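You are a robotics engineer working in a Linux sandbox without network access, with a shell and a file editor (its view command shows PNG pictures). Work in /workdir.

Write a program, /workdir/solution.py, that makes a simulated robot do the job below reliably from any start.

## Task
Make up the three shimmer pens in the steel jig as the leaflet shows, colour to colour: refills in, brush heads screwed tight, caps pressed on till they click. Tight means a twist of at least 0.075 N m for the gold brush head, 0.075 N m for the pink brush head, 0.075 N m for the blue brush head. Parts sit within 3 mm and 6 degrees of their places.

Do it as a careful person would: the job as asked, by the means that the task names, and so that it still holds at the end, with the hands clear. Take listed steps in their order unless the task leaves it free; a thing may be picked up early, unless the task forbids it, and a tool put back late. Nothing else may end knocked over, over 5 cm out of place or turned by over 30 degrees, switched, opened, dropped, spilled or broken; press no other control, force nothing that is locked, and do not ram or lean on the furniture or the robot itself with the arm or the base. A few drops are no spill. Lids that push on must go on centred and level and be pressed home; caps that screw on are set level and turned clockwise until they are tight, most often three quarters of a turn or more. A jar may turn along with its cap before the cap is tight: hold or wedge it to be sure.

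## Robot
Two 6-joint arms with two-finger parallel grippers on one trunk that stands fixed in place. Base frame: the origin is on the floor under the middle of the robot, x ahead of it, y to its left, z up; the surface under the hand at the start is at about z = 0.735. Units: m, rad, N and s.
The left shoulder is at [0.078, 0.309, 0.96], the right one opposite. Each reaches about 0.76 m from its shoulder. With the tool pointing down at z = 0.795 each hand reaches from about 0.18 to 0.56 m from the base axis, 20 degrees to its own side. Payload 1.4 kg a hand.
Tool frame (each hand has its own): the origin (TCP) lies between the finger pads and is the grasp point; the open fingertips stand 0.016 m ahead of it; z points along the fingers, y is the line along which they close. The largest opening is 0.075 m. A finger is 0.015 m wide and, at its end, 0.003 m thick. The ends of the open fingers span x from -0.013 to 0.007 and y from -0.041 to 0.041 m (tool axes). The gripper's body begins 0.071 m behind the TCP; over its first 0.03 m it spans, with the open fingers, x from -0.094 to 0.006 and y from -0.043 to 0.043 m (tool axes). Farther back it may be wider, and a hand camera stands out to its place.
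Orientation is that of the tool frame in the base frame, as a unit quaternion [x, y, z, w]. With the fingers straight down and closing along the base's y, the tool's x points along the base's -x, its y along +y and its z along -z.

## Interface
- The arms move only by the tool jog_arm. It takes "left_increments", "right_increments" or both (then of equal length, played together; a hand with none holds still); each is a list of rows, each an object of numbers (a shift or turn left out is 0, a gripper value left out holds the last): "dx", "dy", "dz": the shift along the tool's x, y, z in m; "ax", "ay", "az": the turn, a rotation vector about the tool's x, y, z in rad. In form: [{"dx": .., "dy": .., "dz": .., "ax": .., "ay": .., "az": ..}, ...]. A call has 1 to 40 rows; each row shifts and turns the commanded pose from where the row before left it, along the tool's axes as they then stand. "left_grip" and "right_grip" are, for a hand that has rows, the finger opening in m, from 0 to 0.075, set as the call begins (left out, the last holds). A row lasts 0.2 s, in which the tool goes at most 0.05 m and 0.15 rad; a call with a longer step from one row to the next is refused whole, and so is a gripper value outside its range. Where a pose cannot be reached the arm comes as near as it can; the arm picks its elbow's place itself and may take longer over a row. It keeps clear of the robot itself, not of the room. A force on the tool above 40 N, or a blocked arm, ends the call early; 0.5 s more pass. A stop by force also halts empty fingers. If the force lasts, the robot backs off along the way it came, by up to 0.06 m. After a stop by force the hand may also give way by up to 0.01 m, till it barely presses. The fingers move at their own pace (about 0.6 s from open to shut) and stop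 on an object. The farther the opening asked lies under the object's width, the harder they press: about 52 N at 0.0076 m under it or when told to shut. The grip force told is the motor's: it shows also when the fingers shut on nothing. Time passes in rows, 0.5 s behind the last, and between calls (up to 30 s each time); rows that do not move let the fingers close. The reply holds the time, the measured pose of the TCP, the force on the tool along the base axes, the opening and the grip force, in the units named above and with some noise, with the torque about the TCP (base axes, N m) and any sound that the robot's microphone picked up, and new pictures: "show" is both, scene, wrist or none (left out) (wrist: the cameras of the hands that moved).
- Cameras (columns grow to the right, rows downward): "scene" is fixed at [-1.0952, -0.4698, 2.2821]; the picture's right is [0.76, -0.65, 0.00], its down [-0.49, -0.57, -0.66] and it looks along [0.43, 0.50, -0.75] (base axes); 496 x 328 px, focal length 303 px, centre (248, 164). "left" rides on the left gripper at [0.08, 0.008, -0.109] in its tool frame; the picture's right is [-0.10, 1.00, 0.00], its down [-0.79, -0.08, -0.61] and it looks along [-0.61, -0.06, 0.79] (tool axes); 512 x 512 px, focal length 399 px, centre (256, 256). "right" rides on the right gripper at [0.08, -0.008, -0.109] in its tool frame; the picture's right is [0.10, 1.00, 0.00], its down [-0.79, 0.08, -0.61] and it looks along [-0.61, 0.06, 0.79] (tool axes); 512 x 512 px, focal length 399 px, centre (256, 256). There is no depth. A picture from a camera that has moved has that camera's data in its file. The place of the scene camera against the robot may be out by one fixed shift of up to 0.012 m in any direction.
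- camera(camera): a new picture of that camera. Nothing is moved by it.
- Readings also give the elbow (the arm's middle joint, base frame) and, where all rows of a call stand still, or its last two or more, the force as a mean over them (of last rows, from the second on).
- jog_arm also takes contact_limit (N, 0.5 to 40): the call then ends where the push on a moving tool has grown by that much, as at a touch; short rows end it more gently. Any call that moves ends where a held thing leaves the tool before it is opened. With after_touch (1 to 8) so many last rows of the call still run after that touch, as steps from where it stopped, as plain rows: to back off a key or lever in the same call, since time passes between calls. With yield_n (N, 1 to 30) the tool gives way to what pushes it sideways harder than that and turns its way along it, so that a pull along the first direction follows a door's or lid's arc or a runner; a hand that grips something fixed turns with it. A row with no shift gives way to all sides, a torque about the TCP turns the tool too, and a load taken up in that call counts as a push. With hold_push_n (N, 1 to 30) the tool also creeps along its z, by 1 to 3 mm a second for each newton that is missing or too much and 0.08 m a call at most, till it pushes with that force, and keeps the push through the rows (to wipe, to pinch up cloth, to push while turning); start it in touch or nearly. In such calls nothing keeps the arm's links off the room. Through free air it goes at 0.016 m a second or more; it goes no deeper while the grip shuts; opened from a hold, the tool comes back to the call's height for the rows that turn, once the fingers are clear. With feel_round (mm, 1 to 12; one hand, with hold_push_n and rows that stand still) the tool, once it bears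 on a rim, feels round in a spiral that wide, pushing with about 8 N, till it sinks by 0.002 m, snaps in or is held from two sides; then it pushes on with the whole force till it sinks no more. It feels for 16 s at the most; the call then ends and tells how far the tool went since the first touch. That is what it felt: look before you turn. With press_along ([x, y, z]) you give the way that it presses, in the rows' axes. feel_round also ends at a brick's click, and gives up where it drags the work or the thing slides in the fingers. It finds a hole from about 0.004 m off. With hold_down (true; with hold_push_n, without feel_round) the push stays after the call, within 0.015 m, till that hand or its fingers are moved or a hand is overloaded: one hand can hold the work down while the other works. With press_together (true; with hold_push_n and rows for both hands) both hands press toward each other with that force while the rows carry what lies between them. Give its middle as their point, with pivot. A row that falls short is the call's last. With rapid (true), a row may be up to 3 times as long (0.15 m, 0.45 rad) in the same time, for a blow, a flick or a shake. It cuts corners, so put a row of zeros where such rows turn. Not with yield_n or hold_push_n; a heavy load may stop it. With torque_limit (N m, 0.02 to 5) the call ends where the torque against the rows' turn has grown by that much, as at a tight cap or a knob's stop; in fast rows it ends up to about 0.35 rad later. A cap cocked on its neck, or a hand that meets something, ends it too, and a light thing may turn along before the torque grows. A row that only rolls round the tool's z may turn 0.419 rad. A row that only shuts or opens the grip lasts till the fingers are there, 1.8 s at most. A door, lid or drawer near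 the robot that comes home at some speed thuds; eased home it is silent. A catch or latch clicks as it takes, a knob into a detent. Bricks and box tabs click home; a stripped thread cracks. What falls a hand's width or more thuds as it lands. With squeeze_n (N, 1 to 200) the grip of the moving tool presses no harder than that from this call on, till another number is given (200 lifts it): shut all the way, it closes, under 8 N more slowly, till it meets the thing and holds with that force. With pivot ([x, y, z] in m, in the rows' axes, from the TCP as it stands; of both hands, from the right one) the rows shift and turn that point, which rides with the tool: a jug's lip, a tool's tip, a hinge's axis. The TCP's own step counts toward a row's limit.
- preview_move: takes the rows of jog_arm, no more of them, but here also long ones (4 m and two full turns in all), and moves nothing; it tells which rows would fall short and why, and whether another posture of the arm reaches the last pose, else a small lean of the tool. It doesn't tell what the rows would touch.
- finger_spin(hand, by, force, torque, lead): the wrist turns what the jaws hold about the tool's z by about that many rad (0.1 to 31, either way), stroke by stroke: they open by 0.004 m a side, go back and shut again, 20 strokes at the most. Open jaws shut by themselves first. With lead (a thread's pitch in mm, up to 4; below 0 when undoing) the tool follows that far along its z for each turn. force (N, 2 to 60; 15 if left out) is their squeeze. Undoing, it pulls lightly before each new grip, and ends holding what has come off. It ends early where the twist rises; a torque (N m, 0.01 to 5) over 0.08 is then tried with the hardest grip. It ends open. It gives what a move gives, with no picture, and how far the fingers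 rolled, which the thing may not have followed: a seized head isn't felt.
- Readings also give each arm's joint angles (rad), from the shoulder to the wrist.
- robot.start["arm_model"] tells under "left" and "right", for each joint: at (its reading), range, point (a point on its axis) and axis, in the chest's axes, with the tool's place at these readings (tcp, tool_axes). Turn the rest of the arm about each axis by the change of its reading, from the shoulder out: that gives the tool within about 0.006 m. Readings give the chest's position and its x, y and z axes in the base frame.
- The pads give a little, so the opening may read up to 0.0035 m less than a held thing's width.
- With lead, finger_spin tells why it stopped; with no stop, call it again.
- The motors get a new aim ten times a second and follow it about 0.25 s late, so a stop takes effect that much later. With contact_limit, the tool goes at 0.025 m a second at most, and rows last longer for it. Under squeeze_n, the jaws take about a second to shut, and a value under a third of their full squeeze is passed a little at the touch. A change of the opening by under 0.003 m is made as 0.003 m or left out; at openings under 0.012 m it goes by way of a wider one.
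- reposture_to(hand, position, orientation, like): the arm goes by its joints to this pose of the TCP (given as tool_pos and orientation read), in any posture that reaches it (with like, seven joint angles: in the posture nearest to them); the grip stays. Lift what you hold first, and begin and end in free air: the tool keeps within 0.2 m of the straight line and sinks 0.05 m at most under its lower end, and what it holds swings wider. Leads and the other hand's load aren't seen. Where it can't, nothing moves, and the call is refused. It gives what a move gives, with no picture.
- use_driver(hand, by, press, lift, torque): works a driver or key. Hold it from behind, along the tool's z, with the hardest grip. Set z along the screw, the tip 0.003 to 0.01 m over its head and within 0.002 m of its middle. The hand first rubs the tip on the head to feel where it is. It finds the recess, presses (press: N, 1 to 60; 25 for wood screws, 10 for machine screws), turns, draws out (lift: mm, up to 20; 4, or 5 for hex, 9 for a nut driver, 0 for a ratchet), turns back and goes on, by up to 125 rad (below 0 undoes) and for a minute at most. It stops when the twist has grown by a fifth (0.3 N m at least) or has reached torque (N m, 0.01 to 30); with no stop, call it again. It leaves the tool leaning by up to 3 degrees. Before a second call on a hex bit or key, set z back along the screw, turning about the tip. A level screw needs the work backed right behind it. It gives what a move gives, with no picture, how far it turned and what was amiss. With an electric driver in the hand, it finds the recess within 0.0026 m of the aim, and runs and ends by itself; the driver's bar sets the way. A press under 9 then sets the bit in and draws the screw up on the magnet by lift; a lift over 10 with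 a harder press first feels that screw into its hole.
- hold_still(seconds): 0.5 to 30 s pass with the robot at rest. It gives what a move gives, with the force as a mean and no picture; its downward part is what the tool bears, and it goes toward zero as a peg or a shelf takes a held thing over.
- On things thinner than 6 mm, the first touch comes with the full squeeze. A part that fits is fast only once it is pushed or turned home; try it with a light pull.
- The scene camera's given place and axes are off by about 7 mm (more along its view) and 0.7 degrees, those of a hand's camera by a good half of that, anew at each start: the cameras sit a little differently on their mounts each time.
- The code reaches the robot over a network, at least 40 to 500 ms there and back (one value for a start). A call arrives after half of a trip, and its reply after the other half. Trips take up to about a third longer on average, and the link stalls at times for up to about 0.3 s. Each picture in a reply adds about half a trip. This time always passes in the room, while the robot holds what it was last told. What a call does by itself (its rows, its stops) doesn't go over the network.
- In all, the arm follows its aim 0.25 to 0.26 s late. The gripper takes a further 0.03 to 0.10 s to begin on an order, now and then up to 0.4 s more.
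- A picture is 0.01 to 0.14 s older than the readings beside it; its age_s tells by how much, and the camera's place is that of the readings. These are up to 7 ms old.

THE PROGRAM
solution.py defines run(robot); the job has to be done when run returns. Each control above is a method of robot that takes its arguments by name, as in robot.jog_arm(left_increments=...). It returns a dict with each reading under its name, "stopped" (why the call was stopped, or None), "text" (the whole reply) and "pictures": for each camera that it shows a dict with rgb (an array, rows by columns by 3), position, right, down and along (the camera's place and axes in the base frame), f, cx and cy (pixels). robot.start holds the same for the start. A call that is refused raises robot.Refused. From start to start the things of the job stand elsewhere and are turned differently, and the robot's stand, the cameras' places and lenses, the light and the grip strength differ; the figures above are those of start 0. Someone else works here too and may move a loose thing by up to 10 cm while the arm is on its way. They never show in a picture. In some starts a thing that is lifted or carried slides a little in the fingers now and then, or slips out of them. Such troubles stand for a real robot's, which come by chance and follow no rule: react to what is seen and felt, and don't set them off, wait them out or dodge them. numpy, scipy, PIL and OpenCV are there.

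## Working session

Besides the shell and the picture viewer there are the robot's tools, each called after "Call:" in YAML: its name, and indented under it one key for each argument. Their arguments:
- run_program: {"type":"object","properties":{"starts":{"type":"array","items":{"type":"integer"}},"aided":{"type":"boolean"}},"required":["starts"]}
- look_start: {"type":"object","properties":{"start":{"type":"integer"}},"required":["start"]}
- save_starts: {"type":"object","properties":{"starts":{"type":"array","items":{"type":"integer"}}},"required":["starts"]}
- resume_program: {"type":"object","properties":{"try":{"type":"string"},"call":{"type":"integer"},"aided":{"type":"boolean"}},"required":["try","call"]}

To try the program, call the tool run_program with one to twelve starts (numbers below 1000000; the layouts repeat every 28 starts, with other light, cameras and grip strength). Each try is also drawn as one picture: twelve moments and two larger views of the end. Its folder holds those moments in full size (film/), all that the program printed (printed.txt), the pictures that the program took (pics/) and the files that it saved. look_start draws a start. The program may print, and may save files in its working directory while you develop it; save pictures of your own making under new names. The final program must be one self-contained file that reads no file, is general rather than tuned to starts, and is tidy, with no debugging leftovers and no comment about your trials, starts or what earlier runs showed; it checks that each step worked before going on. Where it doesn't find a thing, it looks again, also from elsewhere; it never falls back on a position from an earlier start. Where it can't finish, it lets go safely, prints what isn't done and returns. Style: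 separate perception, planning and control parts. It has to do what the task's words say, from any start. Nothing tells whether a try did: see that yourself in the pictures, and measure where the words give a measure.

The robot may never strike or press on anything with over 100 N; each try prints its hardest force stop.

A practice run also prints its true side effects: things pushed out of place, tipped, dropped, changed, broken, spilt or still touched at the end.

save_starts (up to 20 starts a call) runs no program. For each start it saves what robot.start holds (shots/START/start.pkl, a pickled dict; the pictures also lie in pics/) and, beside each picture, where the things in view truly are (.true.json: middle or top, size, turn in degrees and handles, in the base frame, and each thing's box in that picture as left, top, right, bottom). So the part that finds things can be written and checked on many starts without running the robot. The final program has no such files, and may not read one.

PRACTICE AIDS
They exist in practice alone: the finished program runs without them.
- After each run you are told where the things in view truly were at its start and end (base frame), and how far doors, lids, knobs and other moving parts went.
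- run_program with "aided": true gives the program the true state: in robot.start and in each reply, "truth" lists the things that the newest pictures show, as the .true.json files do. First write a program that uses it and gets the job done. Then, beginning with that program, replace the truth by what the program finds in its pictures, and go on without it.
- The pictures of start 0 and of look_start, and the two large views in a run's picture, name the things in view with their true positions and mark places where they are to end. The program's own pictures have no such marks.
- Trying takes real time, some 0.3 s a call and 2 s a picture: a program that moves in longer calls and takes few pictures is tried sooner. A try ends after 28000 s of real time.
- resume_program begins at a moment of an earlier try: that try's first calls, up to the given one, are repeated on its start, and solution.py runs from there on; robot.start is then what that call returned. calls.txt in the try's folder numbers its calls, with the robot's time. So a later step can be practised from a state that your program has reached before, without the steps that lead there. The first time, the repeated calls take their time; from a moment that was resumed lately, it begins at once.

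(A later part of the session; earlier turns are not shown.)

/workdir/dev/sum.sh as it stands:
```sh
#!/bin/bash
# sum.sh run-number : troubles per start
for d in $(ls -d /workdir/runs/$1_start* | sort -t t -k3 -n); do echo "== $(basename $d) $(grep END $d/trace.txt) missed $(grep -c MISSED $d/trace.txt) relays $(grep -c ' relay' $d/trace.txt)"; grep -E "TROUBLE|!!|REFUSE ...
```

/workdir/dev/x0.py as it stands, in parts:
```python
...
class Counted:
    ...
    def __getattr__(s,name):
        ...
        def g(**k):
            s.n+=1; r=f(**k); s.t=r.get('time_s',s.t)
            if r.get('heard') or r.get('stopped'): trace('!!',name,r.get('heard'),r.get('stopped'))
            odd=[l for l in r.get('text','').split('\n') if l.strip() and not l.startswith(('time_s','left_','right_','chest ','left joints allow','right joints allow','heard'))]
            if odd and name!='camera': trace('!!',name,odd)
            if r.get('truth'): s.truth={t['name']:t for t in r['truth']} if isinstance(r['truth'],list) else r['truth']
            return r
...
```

Call:
run_program:
  starts: [56,57,58,59,61,62,63,64,65,67,77,80]

```text
start 56: the program ran to its end; ended at 2656 s after 1322 calls; force stops 0; side effects: none; picture: runs/038_start56/film.png
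truly, at the start (base frame, m): gold pen barrel middle [0.47, 0.15, 0.783], turned -90.0 degrees; blue pen barrel middle [0.47, 0.205, 0.783], turned -90.0 degrees; gold brush head middle [0.445, -0.37, 0.751], turned -128.0 degrees; gold pen cap middle [0.614, -0.19, 0.751], turned 175.0 degrees; pink brush head middle [0.477, -0.198, 0.752], turned 161.0 degrees; pink pen cap middle [0.529, -0.22, 0.752], turned 50.0 degrees; blue brush head middle [0.447, -0.296, 0.752], turned 158.0 degrees; blue pen cap middle [0.574, -0.421, 0.749], turned -140.0 degrees; steel pen jig middle [0.505, -0.07, 0.756], turned -90.0 degrees; green project board middle [0.555, -0.07, 0.749], turned -90.0 degrees
truly, at the end (base frame, m): blue pen barrel middle [0.505, -0.13, 0.791], turned -152.0 degrees; gold pen cap middle [0.505, -0.01, 0.87], turned -42.0 degrees; pink brush head middle [0.505, -0.07, 0.856], turned 170.0 degrees; pink pen cap middle [0.505, -0.07, 0.87], turned -164.0 degrees; blue brush head middle [0.505, -0.13, 0.856], turned -167.0 degrees; blue pen cap middle [0.505, -0.13, 0.87], turned -145.0 degrees; steel pen jig middle [0.505, -0.07, 0.756], turned -90.0 degrees; green project board middle [0.555, -0.07, 0.749], turned -90.0 degrees
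All three pens are made up: refills in, heads tight, caps clicked.

start 57: the program ran to its end; ended at 2520 s after 1763 calls; force stops 0; side effects: none; picture: runs/038_start57/film.png
truly, at the start (base frame, m): gold pen barrel middle [0.47, 0.2, 0.783], turned -90.0 degrees; gold shimmer refill middle [0.57, 0.145, 0.783], turned -90.0 degrees; pink pen barrel middle [0.47, 0.145, 0.783], turned -90.0 degrees; blue pen barrel middle [0.47, 0.255, 0.783], turned -90.0 degrees; pink pen cap middle [0.598, -0.437, 0.746], turned -99.0 degrees; blue brush head middle [0.41, -0.263, 0.752], turned -161.0 degrees; blue t-shirt middle [0.391, -0.756, 0.765], its own corners (two of the hem, then the upper outer ends) [[0.359, -0.768, 0.744], [0.385, -0.774, 0.736], [0.45, -0.843, 0.736], [0.364, -0.657, 0.737]], the middle of its top edge [0.435, -0.74, 0.737], 21% lying open
truly, at the end (base frame, m): blue pen barrel middle [0.505, -0.08, 0.791], turned -152.0 degrees; gold pen cap middle [0.505, 0.04, 0.87], turned -160.0 degrees; pink brush head middle [0.505, -0.02, 0.856], turned -135.0 degrees; pink pen cap middle [0.505, -0.02, 0.87], turned -108.0 degrees; blue brush head middle [0.505, -0.08, 0.856], turned -138.0 degrees; blue pen cap middle [0.505, -0.08, 0.87], turned -172.0 degrees; steel pen jig middle [0.505, -0.02, 0.756], turned -90.0 degrees; green project board middle [0.555, -0.02, 0.749], turned -90.0 degrees
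All three pens are made up: refills in, heads tight, caps clicked.

start 58: the program ran to its end; ended at 2188 s after 1211 calls; force stops 0; side effects: none; picture: runs/038_start58/film.png
truly, at the start (base frame, m): gold pen barrel middle [0.47, 0.25, 0.783], turned -90.0 degrees; gold shimmer refill middle [0.57, 0.195, 0.783], turned -90.0 degrees; pink pen barrel middle [0.47, 0.195, 0.783], turned -90.0 degrees; pink shimmer refill middle [0.57, 0.305, 0.783], turned -90.0 degrees; blue pen barrel middle [0.47, 0.305, 0.783], turned -90.0 degrees; blue shimmer refill middle [0.57, 0.25, 0.783], turned -90.0 degrees; gold brush head middle [0.506, -0.302, 0.751], turned 129.0 degrees; gold pen cap middle [0.642, -0.221, 0.751], turned -121.0 degrees; pink brush head middle [0.34, -0.075, 0.743], turned -26.0 degrees; pink pen cap middle [0.634, -0.133, 0.752], turned -139.0 degrees; blue brush head middle [0.383, -0.222, 0.746], turned 69.0 degrees; blue pen cap middle [0.568, -0.321, 0.749], turned -26.0 degrees; steel pen jig middle [0.505, 0.03, 0.756], turned -90.0 degrees; green project board middle [0.555, 0.03, 0.749], turned -90.0 degrees
truly, at the end (base frame, m): gold pen barrel middle [0.505, 0.09, 0.791], turned -89.0 degrees; gold shimmer refill middle [0.505, 0.09, 0.803], turned -110.0 degrees; pink pen barrel middle [0.505, 0.03, 0.791], turned -94.0 degrees; blue pen barrel middle [0.505, -0.03, 0.791], turned -154.0 degrees; gold brush head middle [0.506, -0.302, 0.751], turned 129.0 degrees; gold pen cap middle [0.642, -0.221, 0.751], turned -121.0 degrees; pink brush head middle [0.505, 0.03, 0.856], turned -44.0 degrees; pink pen cap middle [0.505, 0.03, 0.87], turned -103.0 degrees; blue brush head middle [0.505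, -0.03, 0.856], turned -108.0 degrees; blue pen cap middle [0.505, -0.03, 0.87], turned -163.0 degrees; steel pen jig middle [0.505, 0.03, 0.756], turned -90.0 degrees; green project board middle [0.555, 0.03, 0.749], turned -90.0 degrees; blue t-shirt middle [0.391, -0.706, 0.765], its own corners (two of the hem, then the upper outer ends) [[0.359, -0.718, 0.744], [0.385, -0.724, 0.736], [0.45, -0.793, 0.736], [0.364, -0.607, 0.737]], the middle of its top edge [0.435, -0.69, 0.737], 21% lying open
Not done: the gold brush head (no hand can take the gold brush head where it is).
Not done: the gold cap (not reached).

start 59: the program ran to its end; ended at 2161 s after 1405 calls; force stops 1, the hardest at 40 N; side effects: none; picture: runs/038_start59/film.png
truly, at the start (base frame, m): gold pen barrel middle [0.47, 0.25, 0.783], turned -90.0 degrees; pink pen barrel middle [0.47, 0.195, 0.783], turned -90.0 degrees; pink shimmer refill middle [0.57, 0.305, 0.783], turned -90.0 degrees; blue pen barrel middle [0.47, 0.305, 0.783], turned -90.0 degrees; gold pen cap middle [0.517, -0.144, 0.752], turned -41.0 degrees; blue brush head middle [0.371, -0.249, 0.746], turned -121.0 degrees; blue t-shirt middle [0.391, -0.706, 0.765], its own corners (two of the hem, then the upper outer ends) [[0.359, -0.718, 0.744], [0.385, -0.724, 0.736], [0.45, -0.793, 0.736], [0.364, -0.607, 0.737]], the middle of its top edge [0.435, -0.69, 0.737], 21% lying open
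truly, at the end (base frame, m): blue pen barrel middle [0.505, -0.03, 0.791], turned -155.0 degrees; gold pen cap middle [0.505, 0.09, 0.87], turned -133.0 degrees; pink brush head middle [0.505, 0.03, 0.856], turned -135.0 degrees; pink pen cap middle [0.505, 0.03, 0.87], turned 106.0 degrees; blue brush head middle [0.505, -0.03, 0.856], turned -143.0 degrees; blue pen cap middle [0.505, -0.03, 0.87], turned -74.0 degrees; steel pen jig middle [0.505, 0.03, 0.756], turned -90.0 degrees; green project board middle [0.555, 0.03, 0.749], turned -90.0 degrees; blue t-shirt middle [0.391, -0.706, 0.765], its own corners (two of the hem, then the upper outer ends) [[0.359, -0.718, 0.744], [0.385, -0.724, 0.736], [0.45, -0.793, 0.736], [0.364, -0.607, 0.737]], the middle of its top edge [0.435, -0.69, 0.737], 21% lying open
All three pens are made up: refills in, heads tight, caps clicked.

start 61: the program ran to its end; ended at 2657 s after 1705 calls; force stops 0; side effects: none; picture: runs/038_start61/film.png
truly, at the start (base frame, m): gold pen barrel middle [0.47, 0.3, 0.783], turned -90.0 degrees; pink pen barrel middle [0.47, 0.245, 0.783], turned -90.0 degrees; pink shimmer refill middle [0.57, 0.355, 0.783], turned -90.0 degrees; blue pen barrel middle [0.47, 0.355, 0.783], turned -90.0 degrees; blue shimmer refill middle [0.57, 0.3, 0.783], turned -90.0 degrees; gold brush head middle [0.41, -0.28, 0.743], turned -163.0 degrees; gold pen cap middle [0.589, -0.118, 0.751], turned 127.0 degrees; pink brush head middle [0.442, -0.053, 0.752], turned 151.0 degrees; pink pen cap middle [0.6, -0.329, 0.746], turned -117.0 degrees; blue brush head middle [0.368, -0.193, 0.745], turned 142.0 degrees; blue pen cap middle [0.638, -0.065, 0.752],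 turned 155.0 degrees; steel pen jig middle [0.505, 0.08, 0.756], turned -90.0 degrees; green project board middle [0.555, 0.08, 0.749], turned -90.0 degrees
truly, at the end (base frame, m): gold pen barrel middle [0.505, 0.14, 0.791], turned -92.0 degrees; pink pen barrel middle [0.505, 0.08, 0.791], turned -93.0 degrees; blue pen barrel middle [0.505, 0.02, 0.791], turned -151.0 degrees; gold brush head middle [0.505, 0.14, 0.856], turned -163.0 degrees; gold pen cap middle [0.505, 0.14, 0.87], turned -159.0 degrees; pink brush head middle [0.505, 0.08, 0.856], turned -103.0 degrees; pink pen cap middle [0.505, 0.08, 0.87], turned -129.0 degrees; blue brush head middle [0.505, 0.02, 0.856], turned -134.0 degrees; blue pen cap middle [0.505, 0.02, 0.87], turned -155.0 degrees; steel pen jig middle [0.505, 0.08, 0.756], turned -90.0 degrees; green project board middle [0.555, 0.08, 0.749], turned -90.0 degrees
All three pens are made up: refills in, heads tight, caps clicked.

start 62: the program ran to its end; ended at 2069 s after 1299 calls; force stops 0; side effects: none; picture: runs/038_start62/film.png
truly, at the start (base frame, m): gold pen barrel middle [0.47, 0.25, 0.783], turned -90.0 degrees; pink pen barrel middle [0.47, 0.195, 0.783], turned -90.0 degrees; blue pen barrel middle [0.47, 0.305, 0.783], turned -90.0 degrees; gold brush head middle [0.408, -0.224, 0.752], turned -173.0 degrees; gold pen cap middle [0.575, -0.083, 0.752], turned -44.0 degrees; blue brush head middle [0.412, -0.321, 0.745], turned -143.0 degrees; blue t-shirt middle [0.391, -0.706, 0.765], its own corners (two of the hem, then the upper outer ends) [[0.359, -0.718, 0.744], [0.385, -0.724, 0.736], [0.45, -0.793, 0.736], [0.364, -0.607, 0.737]], the middle of its top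 edge [0.435, -0.69, 0.737], 21% lying open
truly, at the end (base frame, m): blue pen barrel middle [0.505, -0.03, 0.791], turned -155.0 degrees; gold pen cap middle [0.505, 0.09, 0.87], turned -115.0 degrees; pink brush head middle [0.505, 0.03, 0.856], turned -172.0 degrees; pink pen cap middle [0.505, 0.03, 0.87], turned -130.0 degrees; blue brush head middle [0.505, -0.03, 0.856], turned -168.0 degrees; blue pen cap middle [0.505, -0.03, 0.87], turned -132.0 degrees; steel pen jig middle [0.505, 0.03, 0.756], turned -90.0 degrees; green project board middle [0.555, 0.03, 0.749], turned -90.0 degrees; blue t-shirt middle [0.391, -0.706, 0.765], its own corners (two of the hem, then the upper outer ends) [[0.359, -0.718, 0.744], [0.385, -0.724, 0.736], [0.45, -0.793, 0.736], [0.364, -0.607, 0.737]], the middle of its top edge [0.435, -0.69, 0.737], 21% lying open
All three pens are made up: refills in, heads tight, caps clicked.

start 63: the program ran to its end; ended at 2697 s after 1346 calls; force stops 0; side effects: none; picture: runs/038_start63/film.png
truly, at the start (base frame, m): gold pen barrel middle [0.47, 0.2, 0.783], turned -90.0 degrees; gold shimmer refill middle [0.57, 0.145, 0.783], turned -90.0 degrees; pink pen barrel middle [0.47, 0.145, 0.783], turned -90.0 degrees; blue pen barrel middle [0.47, 0.255, 0.783], turned -90.0 degrees; pink brush head middle [0.41, -0.186, 0.752], turned 87.0 degrees; blue brush head middle [0.379, -0.292, 0.745], turned -67.0 degrees; blue pen cap middle [0.535, -0.15, 0.752], turned -65.0 degrees; blue t-shirt middle [0.391, -0.756, 0.765], its own corners (two of the hem, then the upper outer ends) [[0.359, -0.768, 0.744], [0.385, -0.775, 0.736], [0.449, -0.843, 0.736], [0.364, -0.657, 0.737]], the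 middle of its top edge [0.435, -0.74, 0.737], 21% lying open
truly, at the end (base frame, m): pink pen barrel middle [0.505, -0.021, 0.791], turned -152.0 degrees; blue pen barrel middle [0.504, -0.081, 0.791], turned -153.0 degrees; gold brush head middle [0.505, 0.04, 0.856], turned -164.0 degrees; gold pen cap middle [0.505, 0.04, 0.87], turned -135.0 degrees; pink brush head middle [0.505, -0.021, 0.856], turned -169.0 degrees; pink pen cap middle [0.505, -0.021, 0.87], turned 167.0 degrees; blue brush head middle [0.505, -0.081, 0.856], turned -146.0 degrees; blue pen cap middle [0.505, -0.081, 0.87], turned -171.0 degrees; steel pen jig middle [0.505, -0.02, 0.756], turned -90.0 degrees; green project board middle [0.555, -0.02, 0.749], turned -90.0 degrees
All three pens are made up: refills in, heads tight, caps clicked.

start 64: the program ran to its end; ended at 2645 s after 1300 calls; force stops 0; side effects: none; picture: runs/038_start64/film.png
truly, at the start (base frame, m): gold pen barrel middle [0.47, 0.15, 0.783], turned -90.0 degrees; gold shimmer refill middle [0.57, 0.095, 0.783], turned -90.0 degrees; pink pen barrel middle [0.47, 0.095, 0.783], turned -90.0 degrees; blue pen barrel middle [0.47, 0.205, 0.783], turned -90.0 degrees; gold brush head middle [0.436, -0.405, 0.754], turned -137.0 degrees; gold pen cap middle [0.532, -0.22, 0.751], turned 102.0 degrees; pink brush head middle [0.38, -0.23, 0.745], turned -112.0 degrees; pink pen cap middle [0.657, -0.197, 0.752], turned 29.0 degrees; blue brush head middle [0.523, -0.323, 0.752], turned -135.0 degrees; blue pen cap middle [0.627, -0.382, 0.752], turned -71.0 degrees; steel pen jig middle [0.505, -0.07, 0.756], turned -90.0 degrees; green project board middle [0.555, -0.07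, 0.749], turned -90.0 degrees
truly, at the end (base frame, m): blue pen barrel middle [0.504, -0.13, 0.791], turned -152.0 degrees; gold pen cap middle [0.505, -0.011, 0.87], turned -163.0 degrees; pink brush head middle [0.505, -0.07, 0.856], turned -112.0 degrees; pink pen cap middle [0.505, -0.07, 0.87], turned 165.0 degrees; blue brush head middle [0.505, -0.13, 0.856], turned -174.0 degrees; blue pen cap middle [0.505, -0.13, 0.87], turned -145.0 degrees; steel pen jig middle [0.505, -0.07, 0.756], turned -90.0 degrees; green project board middle [0.555, -0.07, 0.749], turned -90.0 degrees
All three pens are made up: refills in, heads tight, caps clicked.

start 65: the program ran to its end; ended at 2583 s after 1352 calls; force stops 0; side effects: none; picture: runs/038_start65/film.png
truly, at the start (base frame, m): gold pen barrel middle [0.47, 0.3, 0.783], turned -90.0 degrees; pink pen barrel middle [0.47, 0.245, 0.783], turned -90.0 degrees; pink shimmer refill middle [0.57, 0.355, 0.783], turned -90.0 degrees; blue pen barrel middle [0.47, 0.355, 0.783], turned -90.0 degrees; gold brush head middle [0.519, -0.178, 0.752], turned 46.0 degrees; blue brush head middle [0.491, -0.251, 0.752], turned -97.0 degrees; blue t-shirt middle [0.391, -0.656, 0.765], its own corners (two of the hem, then the upper outer ends) [[0.359, -0.668, 0.744], [0.385, -0.675, 0.736], [0.449, -0.743, 0.736], [0.364, -0.557, 0.737]], the middle of its top edge [0.435, -0.64, 0.737], 21% lying open
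truly, at the end (base frame, m): pink pen barrel middle [0.505, 0.08, 0.791], turned -92.0 degrees; blue pen barrel middle [0.505, 0.02, 0.791], turned -154.0 degrees; gold pen cap middle [0.505, 0.14, 0.87], turned -136.0 degrees; pink brush head middle [0.505, 0.08, 0.856], turned 162.0 degrees; pink pen cap middle [0.505, 0.08, 0.87], turned 170.0 degrees; blue brush head middle [0.505, 0.02, 0.856], turned -141.0 degrees; blue pen cap middle [0.505, 0.02, 0.87], turned -97.0 degrees; steel pen jig middle [0.505, 0.08, 0.756], turned -90.0 degrees; green project board middle [0.555, 0.08, 0.749], turned -90.0 degrees; blue t-shirt middle [0.391, -0.656, 0.765], its own corners (two of the hem, then the upper outer ends) [[0.359, -0.668, 0.744], [0.385, -0.675, 0.736], [0.449, -0.743, 0.736], [0.364, -0.557, 0.737]], the middle of its top edge [0.435, -0.64, 0.737], 21% lying open
All three pens are made up: refills in, heads tight, caps clicked.

start 67: the program ran to its end; ended at 2578 s after 1457 calls; force stops 0; side effects: none; picture: runs/038_start67/film.png
truly, at the start (base frame, m): gold pen barrel middle [0.47, 0.3, 0.783], turned -90.0 degrees; pink pen barrel middle [0.47, 0.245, 0.783], turned -90.0 degrees; pink shimmer refill middle [0.57, 0.355, 0.783], turned -90.0 degrees; blue pen barrel middle [0.47, 0.355, 0.783], turned -90.0 degrees; blue shimmer refill middle [0.57, 0.3, 0.783], turned -90.0 degrees; gold brush head middle [0.431, -0.27, 0.745], turned 20.0 degrees; gold pen cap middle [0.522, -0.066, 0.752], turned 158.0 degrees; pink brush head middle [0.364, -0.058, 0.743], turned 166.0 degrees; pink pen cap middle [0.61, -0.085, 0.752], turned 111.0 degrees; blue brush head middle [0.486, -0.212, 0.752], turned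 -3.0 degrees; blue pen cap middle [0.588, -0.039, 0.752], turned -17.0 degrees; steel pen jig middle [0.505, 0.08, 0.756], turned -90.0 degrees; green project board middle [0.555, 0.08, 0.749], turned -90.0 degrees
truly, at the end (base frame, m): pink pen barrel middle [0.505, 0.08, 0.791], turned -92.0 degrees; blue pen barrel middle [0.505, 0.02, 0.791], turned -92.0 degrees; gold pen cap middle [0.505, 0.14, 0.87], turned -164.0 degrees; pink brush head middle [0.505, 0.08, 0.856], turned 4.0 degrees; pink pen cap middle [0.505, 0.08, 0.87], turned 18.0 degrees; blue brush head middle [0.505, 0.02, 0.856], turned -153.0 degrees; blue pen cap middle [0.505, 0.02, 0.87], turned -127.0 degrees; steel pen jig middle [0.505, 0.08, 0.756], turned -90.0 degrees; green project board middle [0.555, 0.08, 0.749], turned -90.0 degrees; blue t-shirt middle [0.391, -0.656, 0.765], its own corners (two of the hem, then the upper outer ends) [[0.359, -0.668, 0.744], [0.385, -0.674, 0.736], [0.449, -0.743, 0.736], [0.364, -0.557, 0.737]], the middle of its top edge [0.435, -0.64, 0.737], 21% lying open
All three pens are made up: refills in, heads tight, caps clicked.

start 77: the program ran to its end; ended at 2391 s after 1445 calls; force stops 0; side effects: none; picture: runs/038_start77/film.png
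truly, at the start (base frame, m): gold pen barrel middle [0.47, 0.25, 0.783], turned -90.0 degrees; pink pen barrel middle [0.47, 0.195, 0.783], turned -90.0 degrees; gold brush head middle [0.535, -0.387, 0.743], turned -73.0 degrees; pink brush head middle [0.363, -0.153, 0.746], turned -34.0 degrees; pink pen cap middle [0.54, -0.144, 0.752], turned 139.0 degrees; blue brush head middle [0.409, -0.283, 0.752], turned -7.0 degrees; blue pen cap middle [0.642, -0.302, 0.752], turned -107.0 degrees; blue t-shirt middle [0.391, -0.706, 0.765], its own corners (two of the hem, then the upper outer ends) [[0.359, -0.718, 0.744], [0.385, -0.725, 0.736], [0.449, -0.793, 0.736], [0.364, -0.607, 0.737]], the middle of its top edge [0.435, -0.69, 0.737], 21% lying open
truly, at the end (base frame, m): pink pen barrel middle [0.505, 0.03, 0.791], turned -93.0 degrees; blue pen barrel middle [0.505, -0.03, 0.791], turned -152.0 degrees; gold brush head middle [0.505, 0.09, 0.856], turned -138.0 degrees; gold pen cap middle [0.505, 0.09, 0.87], turned -141.0 degrees; pink brush head middle [0.505, 0.03, 0.856], turned -155.0 degrees; pink pen cap middle [0.505, 0.03, 0.87], turned -138.0 degrees; blue brush head middle [0.505, -0.03, 0.856], turned -165.0 degrees; blue pen cap middle [0.505, -0.03, 0.87], turned -140.0 degrees; steel pen jig middle [0.505, 0.03, 0.756], turned -90.0 degrees; green project board middle [0.555, 0.03, 0.749], turned -90.0 degrees; blue t-shirt middle [0.391, -0.706, 0.765], its own corners (two of the hem, then the upper outer ends) [[0.359, -0.718, 0.744], [0.385, -0.725, 0.736], [0.449, -0.793, 0.736], [0.364, -0.607, 0.737]], the middle of its top edge [0.435, -0.69, 0.737], 21% lying open
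All three pens are made up: refills in, heads tight, caps clicked.

start 80: the program ran to its end; ended at 2319 s after 1497 calls; force stops 0; side effects: none; picture: runs/038_start80/film.png
truly, at the start (base frame, m): gold pen barrel middle [0.47, 0.15, 0.783], turned -90.0 degrees; gold shimmer refill middle [0.57, 0.095, 0.783], turned -90.0 degrees; blue pen barrel middle [0.47, 0.205, 0.783], turned -90.0 degrees; gold brush head middle [0.41, -0.28, 0.752], turned -155.0 degrees; gold pen cap middle [0.668, -0.289, 0.752], turned 119.0 degrees; pink brush head middle [0.501, -0.202, 0.752], turned -151.0 degrees; pink pen cap middle [0.611, -0.317, 0.752], turned 19.0 degrees; blue brush head middle [0.459, -0.464, 0.743], turned 92.0 degrees; blue pen cap middle [0.568, -0.201, 0.752], turned 22.0 degrees; steel pen jig middle [0.505, -0.07, 0.756], turned -90.0 degrees; green project board middle [0.555, -0.07, 0.749], turned -90.0 degrees
truly, at the end (base frame, m): blue pen barrel middle [0.505, -0.13, 0.791], turned -152.0 degrees; gold pen cap middle [0.505, -0.01, 0.87], turned -131.0 degrees; pink brush head middle [0.505, -0.07, 0.856], turned -141.0 degrees; pink pen cap middle [0.505, -0.07, 0.87], turned -130.0 degrees; blue brush head middle [0.505, -0.13, 0.856], turned -152.0 degrees; blue pen cap middle [0.505, -0.13, 0.87], turned -144.0 degrees; steel pen jig middle [0.505, -0.07, 0.756], turned -90.0 degrees; green project board middle [0.555, -0.07, 0.749], turned -90.0 degrees
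All three pens are made up: refills in, heads tight, caps clicked.
```

```bash
cd /workdir && dev/sum.sh 038
```

```text
== 038_start56 1322 2656 END wall 1617 cpu 159 missed 0 relays 5
== 038_start57 1763 2520 END wall 1763 cpu 182 missed 14 relays 4
   883  brush head pink the pink brush head does not find its way in
   1111  brush head pink there is no clear way for the right arm
== 038_start58 1211 2188 END wall 3371 cpu 1936 missed 0 relays 5
   472  brush head gold no hand can take the gold brush head where it is x10
== 038_start59 1405 2161 END wall 1439 cpu 167 missed 0 relays 7
   1121  !! jog_arm None stopped in row 4 (right hand): the force on the tool passed its limit at 40 N (the readings are from after the stop); the commanded 
   1121  !! jog_arm ['stops so far: 1, the hardest at 40 N', 'stopped in row 4 (right hand): the force on the tool passed its limit at 40 N (the readings are
   1122  !! reposture_to ['stops so far: 1, the hardest at 40 N']
   1122  cap pink the right arm was stopped in row 4 (right hand): the force on the tool passed its limit at 40 N (the readings are from after the st
   1123  !! jog_arm ['stops so far: 1, the hardest at 40 N'] x4
   1127  !! reposture_to ['stops so far: 1, the hardest at 40 N']
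   1129  !! jog_arm ['stops so far: 1, the hardest at 40 N'] x2
   1131  !! reposture_to ['stops so far: 1, the hardest at 40 N']
   1133  !! jog_arm ['stops so far: 1, the hardest at 40 N'] x2
   1135  !! reposture_to ['stops so far: 1, the hardest at 40 N']
   1137  !! jog_arm ['stops so far: 1, the hardest at 40 N'] x12
   1149  !! reposture_to ['stops so far: 1, the hardest at 40 N']
   1150  !! jog_arm ['stops so far: 1, the hardest at 40 N'] x9
   1159  !! reposture_to ['stops so far: 1, the hardest at 40 N']
   1161  !! jog_arm ['stops so far: 1, the hardest at 40 N'] x2
   1163  !! reposture_to ['stops so far: 1, the hardest at 40 N']
   1165  !! jog_arm ['stops so far: 1, the hardest at 40 N'] x2
   1167  !! reposture_to ['stops so far: 1, the hardest at 40 N']
   1169  !! jog_arm ['stops so far: 1, the hardest at 40 N'] x8
   1177  !! reposture_to ['stops so far: 1, the hardest at 40 N']
   1178  !! jog_arm ['stops so far: 1, the hardest at 40 N'] x2
   1180  !! reposture_to ['stops so far: 1, the hardest at 40 N']
   1183  !! jog_arm ['stops so far: 1, the hardest at 40 N'] x20
   1215  !! reposture_to ['stops so far: 1, the hardest at 40 N']
   1216  !! jog_arm ['stops so far: 1, the hardest at 40 N'] x2
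   1218  !! reposture_to ['stops so far: 1, the hardest at 40 N']
   1220  !! jog_arm ['stops so far: 1, the hardest at 40 N'] x13
   1234  !! reposture_to ['stops so far: 1, the hardest at 40 N']
   1235  !! jog_arm ['stops so far: 1, the hardest at 40 N'] x2
   1237  !! reposture_to ['stops so far: 1, the hardest at 40 N']
   1239  !! jog_arm ['stops so far: 1, the hardest at 40 N'] x2
   1241  !! reposture_to ['stops so far: 1, the hardest at 40 N']
   1243  !! jog_arm ['stops so far: 1, the hardest at 40 N'] x2
   1245  !! reposture_to ['stops so far: 1, the hardest at 40 N']
   1247  !! jog_arm ['stops so far: 1, the hardest at 40 N'] x10
   1257  !! reposture_to ['stops so far: 1, the hardest at 40 N']
   1258  !! jog_arm ['stops so far: 1, the hardest at 40 N'] x9
   1267  !! reposture_to ['stops so far: 1, the hardest at 40 N']
   1269  !! jog_arm ['stops so far: 1, the hardest at 40 N'] x2
   1271  !! reposture_to ['stops so far: 1, the hardest at 40 N']
   1273  !! jog_arm ['stops so far: 1, the hardest at 40 N'] x2
   1275  !! reposture_to ['stops so far: 1, the hardest at 40 N']
   1276  cap blue the blue cap is no longer where it was
   1277  !! jog_arm ['stops so far: 1, the hardest at 40 N'] x2
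   1279  !! reposture_to ['stops so far: 1, the hardest at 40 N']
   1281  !! jog_arm ['stops so far: 1, the hardest at 40 N'] x2
   1283  !! reposture_to ['stops so far: 1, the hardest at 40 N']
   1285  !! jog_arm ['stops so far: 1, the hardest at 40 N'] x2
   1287  !! reposture_to ['stops so far: 1, the hardest at 40 N']
   1289  !! jog_arm ['stops so far: 1, the hardest at 40 N'] x2
   1291  !! reposture_to ['stops so far: 1, the hardest at 40 N']
   1293  !! jog_arm ['stops so far: 1, the hardest at 40 N'] x2
   1295  !! reposture_to ['stops so far: 1, the hardest at 40 N']
   1297  !! jog_arm ['stops so far: 1, the hardest at 40 N'] x2
   1299  !! reposture_to ['stops so far: 1, the hardest at 40 N']
   1301  !! jog_arm ['stops so far: 1, the hardest at 40 N'] x2
   1303  !! reposture_to ['stops so far: 1, the hardest at 40 N']
   1305  !! jog_arm ['stops so far: 1, the hardest at 40 N'] x8
   1313  !! reposture_to ['stops so far: 1, the hardest at 40 N']
   1314  !! jog_arm ['stops so far: 1, the hardest at 40 N'] x9
   1323  !! reposture_to ['stops so far: 1, the hardest at 40 N']
   1325  !! jog_arm ['stops so far: 1, the hardest at 40 N'] x2
   1327  !! reposture_to ['stops so far: 1, the hardest at 40 N']
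   1329  !! jog_arm ['stops so far: 1, the hardest at 40 N'] x2
   1331  !! reposture_to ['stops so far: 1, the hardest at 40 N']
   1333  !! jog_arm ['stops so far: 1, the hardest at 40 N'] x8
   1341  !! reposture_to ['stops so far: 1, the hardest at 40 N']
   1342  !! jog_arm ['stops so far: 1, the hardest at 40 N'] x2
   1344  !! reposture_to ['stops so far: 1, the hardest at 40 N']
   1347  !! jog_arm ['stops so far: 1, the hardest at 40 N'] x23
   1382  !! reposture_to ['stops so far: 1, the hardest at 40 N']
   1383  !! jog_arm ['stops so far: 1, the hardest at 40 N'] x2
   1385  !! reposture_to ['stops so far: 1, the hardest at 40 N']
   1387  !! jog_arm ['stops so far: 1, the hardest at 40 N'] x17
   1405  !! reposture_to ['stops so far: 1, the hardest at 40 N']
== 038_start61 1705 2656 END wall 1703 cpu 194 missed 4 relays 6
== 038_start62 1299 2069 END wall 1411 cpu 149 missed 0 relays 5
== 038_start63 1346 2696 END wall 1655 cpu 152 missed 1 relays 3
== 038_start64 1300 2645 END wall 1631 cpu 151 missed 0 relays 4
== 038_start65 1352 2583 END wall 1607 cpu 151 missed 1 relays 4
== 038_start67 1457 2578 END wall 1645 cpu 155 missed 1 relays 3
== 038_start77 1445 2391 END wall 1559 cpu 167 missed 0 relays 4
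   899  brush head blue the blue brush head cannot be seated as it is held
== 038_start80 1497 2319 END wall 1581 cpu 162 missed 1 relays 5
```

```bash
cd /workdir && grep -n -B8 -A3 "no hand" runs/038_start58/trace.txt | head -60; grep -n -B12 -A14 "!! jog" runs/038_start59/trace.txt | grep -v "snap" | head -80 | cut -c1-220
```

```text
128- 431  578 CHECKPOINT fill_gold wall 493 cpu 67
129- 442  593 options gold [[(0.79, [492.0, -302.0]), (0.4, [513.0, -283.0]), (0.38, [503.0, -293.0])], [(0.44, [497.0, -298.0]), (0.39, [504.0, -291.0])]]
130- 442  593 relay blue cap right [ 553.07 -321.21  749.03] [ 0.29 -0.94 -0.2 ] cost 0.24 lean 126 open 0.030 [ 416.   -268.    753.81]
131- 446  627  pre True support 0.95 presence 0.57 [ 0.25 -0.61  0.02  0.45  0.15 -5.03]
132- 448  630  slid [-0.43 -1.93 -3.18  6.51  3.25 -4.75]
133- 450  633  settled [ 0.08 -1.29 -0.36 13.17  4.9  -5.27]
134- 451  634  width 0.0206
135- 472  666 options gold [[(0.8, [492.0, -302.0]), (0.38, [512.0, -284.0])], [(0.46, [506.0, -289.0]), (0.45, [497.0, -298.0])]]
136: 472  666 TROUBLE brush head gold no hand can take the gold brush head where it is
137- 481  708 options gold [[(0.81, [492.0, -302.0]), (0.38, [503.0, -293.0])], [(0.45, [498.0, -298.0]), (0.42, [506.0, -290.0])]]
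138: 481  708 TROUBLE brush head gold no hand can take the gold brush head where it is
139- 489  748 options gold [[(0.8, [492.0, -302.0]), (0.38, [503.0, -293.0]), (0.36, [515.0, -286.0])], [(0.45, [497.0, -298.0]), (0.4, [504.0, -291.0])]]
140: 489  748 TROUBLE brush head gold no hand can take the gold brush head where it is
141- 497  789 options gold [[(0.79, [492.0, -302.0]), (0.37, [511.0, -289.0])], [(0.44, [497.0, -298.0]), (0.4, [504.0, -290.0])]]
142: 497  789 TROUBLE brush head gold no hand can take the gold brush head where it is
143- 505  829 options gold [[(0.8, [492.0, -302.0])], [(0.39, [504.0, -291.0]), (0.39, [495.0, -296.0])]]
144: 505  829 TROUBLE brush head gold no hand can take the gold brush head where it is
145- 505  829 CHECKPOINT head_gold wall 1791 cpu 994
146- 513  870 options pink [[(0.5, [615.0, -123.0]), (0.47, [622.0, -143.0]), (0.37, [632.0, -129.0])], [(0.88, [619.0, -133.0]), (0.36, [616.0, -125.0])]]
147- 521  882 options pink [[(0.85, [325.0, -75.0]), (0.42, [319.0, -93.0])], [(0.44, [322.0, -82.0]), (0.4, [319.0, -94.0])]]
--
222- 905 1575   stroke idle 0.08 twist 0.01 turned 480
223- 919 1605   stroke idle 0.08 twist 0.01 turned 600
224- 930 1631   stroke idle 0.08 twist 0.04 turned 720
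225- 944 1661   stroke idle 0.08 twist 0.15 turned 840
226- 955 1687   stroke idle 0.08 twist 0.18 turned 960
227- 958 1690  on pen True ['0.97', '0.95/57 d0.20[-0.04 -0.   -0.04]'] 0.78 height 76.0
228- 958 1690 CHECKPOINT head_blue wall 2223 cpu 1031
229- 966 1704 options gold [[(0.79, [492.0, -302.0]), (0.37, [502.0, -293.0]), (0.36, [515.0, -286.0])], [(0.45, [497.0, -298.0]), (0.42, [508.0, -289.0])]]
230: 966 1704 TROUBLE brush head gold no hand can take the gold brush head where it is
231- 974 1744 options gold [[(0.8, [492.0, -302.0]), (0.39, [503.0, -293.0])], [(0.45, [506.0, -290.0]), (0.45, [497.0, -298.0])]]
232: 974 1744 TROUBLE brush head gold no hand can take the gold brush head where it is
233- 982 1784 options gold [[(0.81, [492.0, -302.0]), (0.4, [511.0, -289.0]), (0.38, [503.0, -293.0])], [(0.46, [498.0, -298.0]), (0.39, [505.0, -290.0])]]
234: 982 1784 TROUBLE brush head gold no hand can take the gold brush head where it is
235- 990 1825 options gold [[(0.8, [492.0, -302.0]), (0.39, [510.0, -285.0]), (0.37, [503.0, -293.0])], [(0.45, [498.0, -298.0]), (0.44, [506.0, -290.0])]]
236: 990 1825 TROUBLE brush head gold no hand can take the gold brush head where it is
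237- 998 1866 options gold [[(0.81, [492.0, -302.0]), (0.39, [509.0, -286.0])], [(0.43, [498.0, -298.0]), (0.41, [507.0, -289.0])]]
238: 998 1866 TROUBLE brush head gold no hand can take the gold brush head where it is
239- 998 1866 CHECKPOINT head_gold wall 3210 cpu 1910
240-1006 1906 options pink [[(0.88, [619.0, -134.0])]]
241-1006 1906 relay pink cap right [ 618.73 -133.56  752.1 ] [-0.66  0.75  0.01] cost 1.02 lean 40 open 0.061 [ 396.   -188.    752.38]
234-1054 1684    dipped [-0.72 -0.53 -5.76]
235-1064 1695   sight pen ['0.00', '0.79/139 dinf[-0.68  0.86 -0.03]', '0.70/77 d0.84[-0.19 -0.15  0.83]'] part 0.98 223 [-0.12 -0.05  0.04  3.9  -0.5   0.05]
236-1064 1695    gap [ 1.29 -1.29 -0.    0.    0.   -0.  ] height 4.2
237-1067 1697   sight pen ['0.00', '0.83/146 dinf[ 0.59 -0.84 -0.2 ]', '0.84/93 d0.82[-0.39 -0.14  0.43]'] part 0.99 221 [ -0.09  -0.15  -0.1  -11.87   5.39  -0.25]
238-1067 1697    gap [ 0.38  0.4  -0.    4.44  0.   -0.  ] height 4.1
239-1071 1700   sight pen ['0.00', '0.84/147 d0.70[ 0.1  -0.26  1.21]', '0.86/82 d0.84[0.53 0.18 0.15]'] part 0.82 198 [  0.22   0.22  -0.41 -18.06  29.47  -0.81]
240-1071 1700    dipped [-0.71 -0.43 -5.26]
241-1071 1700   lowered, over release by 1.7
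242-1073 1704   lowered, over release by -2.8
243-1078 1708  rest ['0.00', '0.91/108 dinf[ 0.83 -1.12 -1.12]', '1.00/72 d0.86[-0.03  0.04 -0.3 ]'] 0.98 274 [ 0.22  0.35 -0.44] [-0. -0.  1.]
244-1078 1708  work left lean 12 sweep 0
245-1085 1720  on pen True ['0.81', '0.77/59 d0.19[ 0.05 -0.08  0.07]'] 0.91 height 99.6
247-1093 1731   pressed 12 [-1.0, 0.0, 9.0] 1
248-1098 1736  on pen True ['0.82', '0.82/62 d0.20[0.12 0.01 0.11]'] 0.96 height 98.4
249-1098 1736 CHECKPOINT cap_gold wall 1179 cpu 125
250-1109 1750 options pink [[(0.82, [641.0, -111.0]), (0.44, [639.0, -116.0])]]
251-1109 1750 relay pink cap right [ 641.34 -110.6   751.86] [-0.23 -0.97  0.01] cost 2.07 lean 40 open 0.065 [ 396.   -268.    752.32]
252-1113 1756  pre True support 0.83 presence 0.66 [ 0.11  0.17  0.    0.35 -0.09 12.3 ]
253-1115 1760  slid [ 1.58 -2.53 -1.41  4.48 -1.56 -0.97]
254:1121 1767 !! jog_arm None stopped in row 4 (right hand): the force on the tool passed its limit at 40 N (the readings are from after the stop); the commanded pose is now the measured one
255:1121 1767 !! jog_arm ['stops so far: 1, the hardest at 40 N', 'stopped in row 4 (right hand): the force on the tool passed its limit at 40 N (the readings are from after the stop); the commanded pose is now the measu
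256-1122 1768 !! reposture_to ['stops so far: 1, the hardest at 40 N']
257-1122 1768 TROUBLE cap pink the right arm was stopped in row 4 (right hand): the force on the tool passed its limit at 40 N (the readings are from after the stop); the commanded pose is now the measured one
258:1123 1770 !! jog_arm ['stops so far: 1, the hardest at 40 N']
259:1124 1771 !! jog_arm ['stops so far: 1, the hardest at 40 N']
260:1125 1774 !! jog_arm ['stops so far: 1, the hardest at 40 N']
261:1126 1775 !! jog_arm ['stops so far: 1, the hardest at 40 N']
262-1127 1776 !! reposture_to ['stops so far: 1, the hardest at 40 N']
263:1129 1779 !! jog_arm ['stops so far: 1, the hardest at 40 N']
264:1130 1780 !! jog_arm ['stops so far: 1, the hardest at 40 N']
265-1131 1781 !! reposture_to ['stops so far: 1, the hardest at 40 N']
266-1132 1781 options pink [[(0.8, [641.0, -111.0]), (0.43, [639.0, -116.0])]]
267-1132 1781 relay pink cap right [ 641.32 -110.62  751.87] [-0.23 -0.97  0.01] cost 2.07 lean 40 open 0.065 [ 396.   -268.    752.29]
268:1133 1785 !! jog_arm ['stops so far: 1, the hardest at 40 N']
269:1134 1786 !! jog_arm ['stops so far: 1, the hardest at 40 N']
270-1135 1787 !! reposture_to ['stops so far: 1, the hardest at 40 N']
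271-1136 1787  pre True support 0.85 presence 0.66 [-0.07  0.18  0.    0.17 -0.06 24.29]
272:1137 1789 !! jog_arm ['stops so far: 1, the hardest at 40 N']
273:1138 1790 !! jog_arm ['stops so far: 1, the hardest at 40 N']
274-1138 1790  slid [ 0.66 -3.48 -2.58  1.86  3.14  1.45]
275:1139 1791 !! jog_arm ['stops so far: 1, the hardest at 40 N']
276:1140 1792 !! jog_arm ['stops so far: 1, the hardest at 40 N']
277:1141 1793 !! jog_arm ['stops so far: 1, the hardest at 40 N']
278:1142 1794 !! jog_arm ['stops so far: 1, the hardest at 40 N']
279:1143 1795 !! jog_arm ['stops so far: 1, the hardest at 40 N']
280-1143 1795  settled [ 0.35  0.28 -0.22 26.42  4.98 13.08]
281:1144 1798 !! jog_arm ['stops so far: 1, the hardest at 40 N']
282-1144 1798  width 0.0451
283:1145 1800 !! jog_arm ['stops so far: 1, the hardest at 40 N']
284:1146 1801 !! jog_arm ['stops so far: 1, the hardest at 40 N']
285:1147 1804 !! jog_arm ['stops so far: 1, the hardest at 40 N']
286:1148 1805 !! jog_arm ['stops so far: 1, the hardest at 40 N']
287-1149 1806 !! reposture_to ['stops so far: 1, the hardest at 40 N']
288:1150 1808 !! jog_arm ['stops so far: 1, the hardest at 40 N']
289:1151 1808 !! jog_arm ['stops so far: 1, the hardest at 40 N']
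290:1152 1810 !! jog_arm ['stops so far: 1, the hardest at 40 N']
291:1153 1810 !! jog_arm ['stops so far: 1, the hardest at 40 N']
292:1154 1812 !! jog_arm ['stops so far: 1, the hardest at 40 N']
293:1155 1814 !! jog_arm ['stops so far: 1, the hardest at 40 N']
294:1156 1815 !! jog_arm ['stops so far: 1, the hardest at 40 N']
295:1157 1817 !! jog_arm ['stops so far: 1, the hardest at 40 N']
296:1158 1818 !! jog_arm ['stops so far: 1, the hardest at 40 N']
297-1159 1819 !! reposture_to ['stops so far: 1, the hardest at 40 N']
298:1161 1822 !! jog_arm ['stops so far: 1, the hardest at 40 N']
299:1162 1823 !! jog_arm ['stops so far: 1, the hardest at 40 N']
300-1163 1824 !! reposture_to ['stops so far: 1, the hardest at 40 N']
301-1164 1824 options pink [[(0.92, [409.0, -269.0]), (0.46, [410.0, -276.0])]]
302-1164 1824 direct pink cap right [ 408.82 -269.07  751.81] [-0.08 -1.    0.01] cost 0.00 lean 58 open 0.039 
303:1165 1829 !! jog_arm ['stops so far: 1, the hardest at 40 N']
304:1166 1830 !! jog_arm ['stops so far: 1, the hardest at 40 N']
305-1167 1830 !! reposture_to ['stops so far: 1, the hardest at 40 N']
306-1168 1830  pre True support 0.93 presence 0.67 [-0.01 -0.1   0.    0.04  0.02  5.95]
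307:1169 1833 !! jog_arm ['stops so far: 1, the hardest at 40 N']
308:1170 1834 !! jog_arm ['stops so far: 1, the hardest at 40 N']
309-1170 1834  slid [-0.58  2.19 -3.18  0.5   1.65  5.99]
310:1171 1835 !! jog_arm ['stops so far: 1, the hardest at 40 N']
311-1171 1835  settled [  0.03  -0.39  -2.07 -15.76  -1.46   6.66]
312:1172 1837 !! jog_arm ['stops so far: 1, the hardest at 40 N']
313-1172 1837  width 0.0204
314:1173 1840 !! jog_arm ['stops so far: 1, the hardest at 40 N']
```

```bash
cd /workdir && sed -i "s/'right joints allow','heard'))/'right joints allow','heard','stops so far'))/" dev/x0.py && cat dev/du.py && cat dev/t58.py && ls runs/038_start58/snap04[4-8]*
```

```text
from lib import *
import json,glob,pickle,sys
np.set_printoptions(precision=2,suppress=True,linewidth=170)
def loadpic(f):
    j=json.load(open(f.replace('.png','.json'))); p=dict(j); p['rgb']=cv2.imread(f)[...,::-1].copy(); return p
STARTS=(1,3,6,10,13,16,19,22,25,27)
def survey(s):
    d=pickle.load(open(f'/workdir/runs/019_start{s}/log.pkl','rb')); out={'left':[],'right':[]}
    for side in out:
        V=[v for v in d['views'] if 'rgb' in v and v['side']==side]
        col=np.median([v['colour'] for v in V if v['on_grid']],axis=0)
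        for v in V:
            w=View(dict(rgb=v['rgb'],f=v['f'],cx=v['c'][0],cy=v['c'][1]),v['camera'].copy()); w.doubt=0.0002 if v['on_grid'] else np.inf
            w.rgb*=MAT_RGB/col; w.hands=hand_solids(v['tool'],v['opening']); out[side].append(w)
    return out,d['truth']
def to_true(views,shift):
    for v in views:
        v.camera=shifted(v.camera,shift); v.hands=[(p,shifted(w,shift)) for p,w in v.hands]
def draw(view,solids=(),pts=None,col=(255,255,255),im=None,scale=1):
    if im is None: im=cv2.resize(np.clip(view.rgb[...,::-1],0,255).astype('u1'),None,fx=scale,fy=scale,interpolation=cv2.INTER_CUBIC)
    for p,w in solids:
        P=apply(w,p.points)
        if ((P-view.eye)@view.camera[:3,2]).min()>0.01: cv2.polylines(im,[cv2.convexHull(((view.project(P)*scale-0.5)*8).astype('i4'))],True,col,1,cv2.LINE_AA,3)
    if pts is not None:
        for u in view.project(pts)*scale: cv2.circle(im,(int(u[0]),int(u[1])),1,col,-1)
    return im
NAMES={'barrel':'pen barrel','refill':'shimmer refill','brush head':'brush head','cap':'pen cap'}
def true_survey(s):
    V,tr=survey(s); off=pickle.load(open('/workdir/dev/off.pkl','rb'))
    for side in V: to_true(V[side],-off[s,side])
    return V,tr
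def true_part(tr,kind,colour,flip=1):
    t=tr[f'{colour} {NAMES[kind.name]}']; tilt=t['tilt']*DEG
    axis=Z*np.cos(tilt)+flip*heading((t['yaw']-90)*DEG)*np.sin(tilt)
    return Part(kind,colour,axis_pose(np.array(t['centre'])-axis*kind.length/2,axis))
def old_racks(feet):
    return [r for k,near in ((BARREL,True),(REFILL,False)) for r in racks_under([Part(k,'gold',pose(f)) for f in feet if (f[0]<np.mean([g[0] for g in feet]))==near])]
def load_state(path):
    import lib,types
    m=types.ModuleType('<run_path>'); m.__dict__.update(lib.__dict__); sys.modules['<run_path>']=m
    K={k.name:k for k in (BARREL,REFILL,HEAD,CAP)}; K.update({'pen'+k.name:f.pen for k,f in FITTINGS.items()})
    class U(pickle.Unpickler):
        def persistent_load(s,p): return K[p[1]] if p[0]=='kind' else None
    job=U(open(path,'rb')).load()[0]
    if hasattr(job.bench,'stands'): job.bench.racks=old_racks([w[:3,3] for _,w in job.bench.stands])
    return job

def load_view(run,call,job,opening=OPEN):
    """rebuild a view from a saved picture with a checkpoint's calibration"""
    f=picfile(run,call); side=f.split('_')[-1][:-4]
    arm=job.rig.left if side=='left' else job.rig.right
    p=loadpic(f); nominal=inv(arm.chain.rest_tool)@picture_pose(loadpic(f'{run}/pics/000_{side}.png'))
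    q=arm.chain.inverse(picture_pose(p)@inv(nominal)); tool=arm.calibration.tool(q)
    v=View(p,tool@arm.mount); v.rgb/=np.median(arm.tints,axis=0); g=locate_on_grid(v)
    if g and g[1]<0.001: v.camera=g[0]; v.doubt=g[1]
    v.hands=hand_solids(v.camera@inv(arm.mount),opening); v.side=side
    return v

@functools.cache
def _picmap(run):
    calls=[int(l.split()[0]) for l in open(run+'/calls.txt') if l.split()[-1]=='camera']
    files=sorted((f for f in glob.glob(run+'/pics/*.png') if not f.split('/')[-1].startswith('000_')),key=lambda f:int(f.split('/')[-1].split('_')[0]))
    return dict(zip(calls[len(calls)-len(files):],files))
def picfile(run,call): return _picmap(run)[call]

KINDS={k.name:k for k in (BARREL,REFILL,HEAD,CAP)}; KINDS.update({'pen'+k.name:f.pen for k,f in FITTINGS.items()})
def cases(run,tags=None):
    f=open(run+'/cases.pkl','rb'); out=[]
    while True:
        try: c=pickle.load(f)
        except Exception: return out
        c['run']=run
        if tags is None or c['tag'] in tags: out.append(c)
def unpack(c):
    """views, part, bench"""
    pt=lambda t: t and Part(KINDS[t[0]],t[1],t[2].copy())
    views=[]
    for m in c['views']:
        v=View(loadpic(picfile(c['run'],m['call'])),m['camera'].copy()); v.rgb/=m['tint']; v.doubt=m['doubt']; v.side=m['side']; v.meta=m
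        sh=(m['camera']-m['camera0'])[:3,3]; v.hands=[s for t,o in m['hands'] for s in hand_solids(shifted(t,sh),o)]; views.append(v)
    b=Bench(None); b.mat=Mat(*c['mat']); b.jig=Jig(c['jig'][0].copy(),c['jig'][1]); b.racks=old_racks([w[:3,3] for w in c['stands']]) if 'stands' in c else [(Piece(p),np.eye(4)) for p in c['racks']]
    b.parts={(p.kind,p.colour):p for p in map(pt,c['parts'])}; b.pens={p.colour:p for p in map(pt,c['pens'])}; b.joined={(KINDS[k],h) for k,h in c['joined']}
    part=pt(c['part'])
    if c['tag']=='take': part=b.parts[part.kind,part.colour]
    return views,part,b
from du import *
import time,re
rng=np.random.default_rng(int(sys.argv[1])); bad=0; N=0
for s in sys.argv[2:]:
    run=f'/workdir/runs/033_start{s}'; names=re.findall(r'CHECKPOINT (\w+)',open(run+'/trace.txt').read())
    for k,name in ((HEAD,names[6]),(CAP,names[9])):
        job=load_state(f'{run}/state_{name}.pkl'); b=job.bench; y0=b.jig.pose[1,3]; x0=b.jig.pose[0,3]; res=[]
        for i in range(14):
            c=COLOURS[i%3]; old=b.parts.get((k,c))
            if old is None: continue
            while True:
                p=old.middle+rng.uniform(0.05,0.1)*heading(rng.uniform(0,6.3)); p[2]=b.mat.floor(p)+k.radius; ax=heading(rng.uniform(0,6.3))
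                part=Part(k,c,axis_pose(p-ax*k.anchor,ax))
                if b.space(old).balls_gap(part.balls(),False)>0.005 and p[0]<b.mat.high[0]-0.02: break
            b.parts[k,c]=part; t=time.time(); N+=1
            try: job.plan_fetch(part)
            except Trouble: bad+=1; res.append('(%.0f,%.0f,%.0f)'%((p[0]-x0+0.505)*1e3,(p[1]-y0)*1e3,azimuth(ax)/DEG))
            b.parts[k,c]=old
        print(s,'y0 %.2f'%y0,k.name,res,flush=True)
print(bad,N)
runs/038_start58/snap0442_035.jpg
runs/038_start58/snap0442_036.jpg
runs/038_start58/snap0446_037.jpg
runs/038_start58/snap0472_038.jpg
runs/038_start58/snap0472_039.jpg
runs/038_start58/snap0481_040.jpg
runs/038_start58/snap0481_041.jpg
runs/038_start58/snap0489_042.jpg
runs/038_start58/snap0489_043.jpg
```

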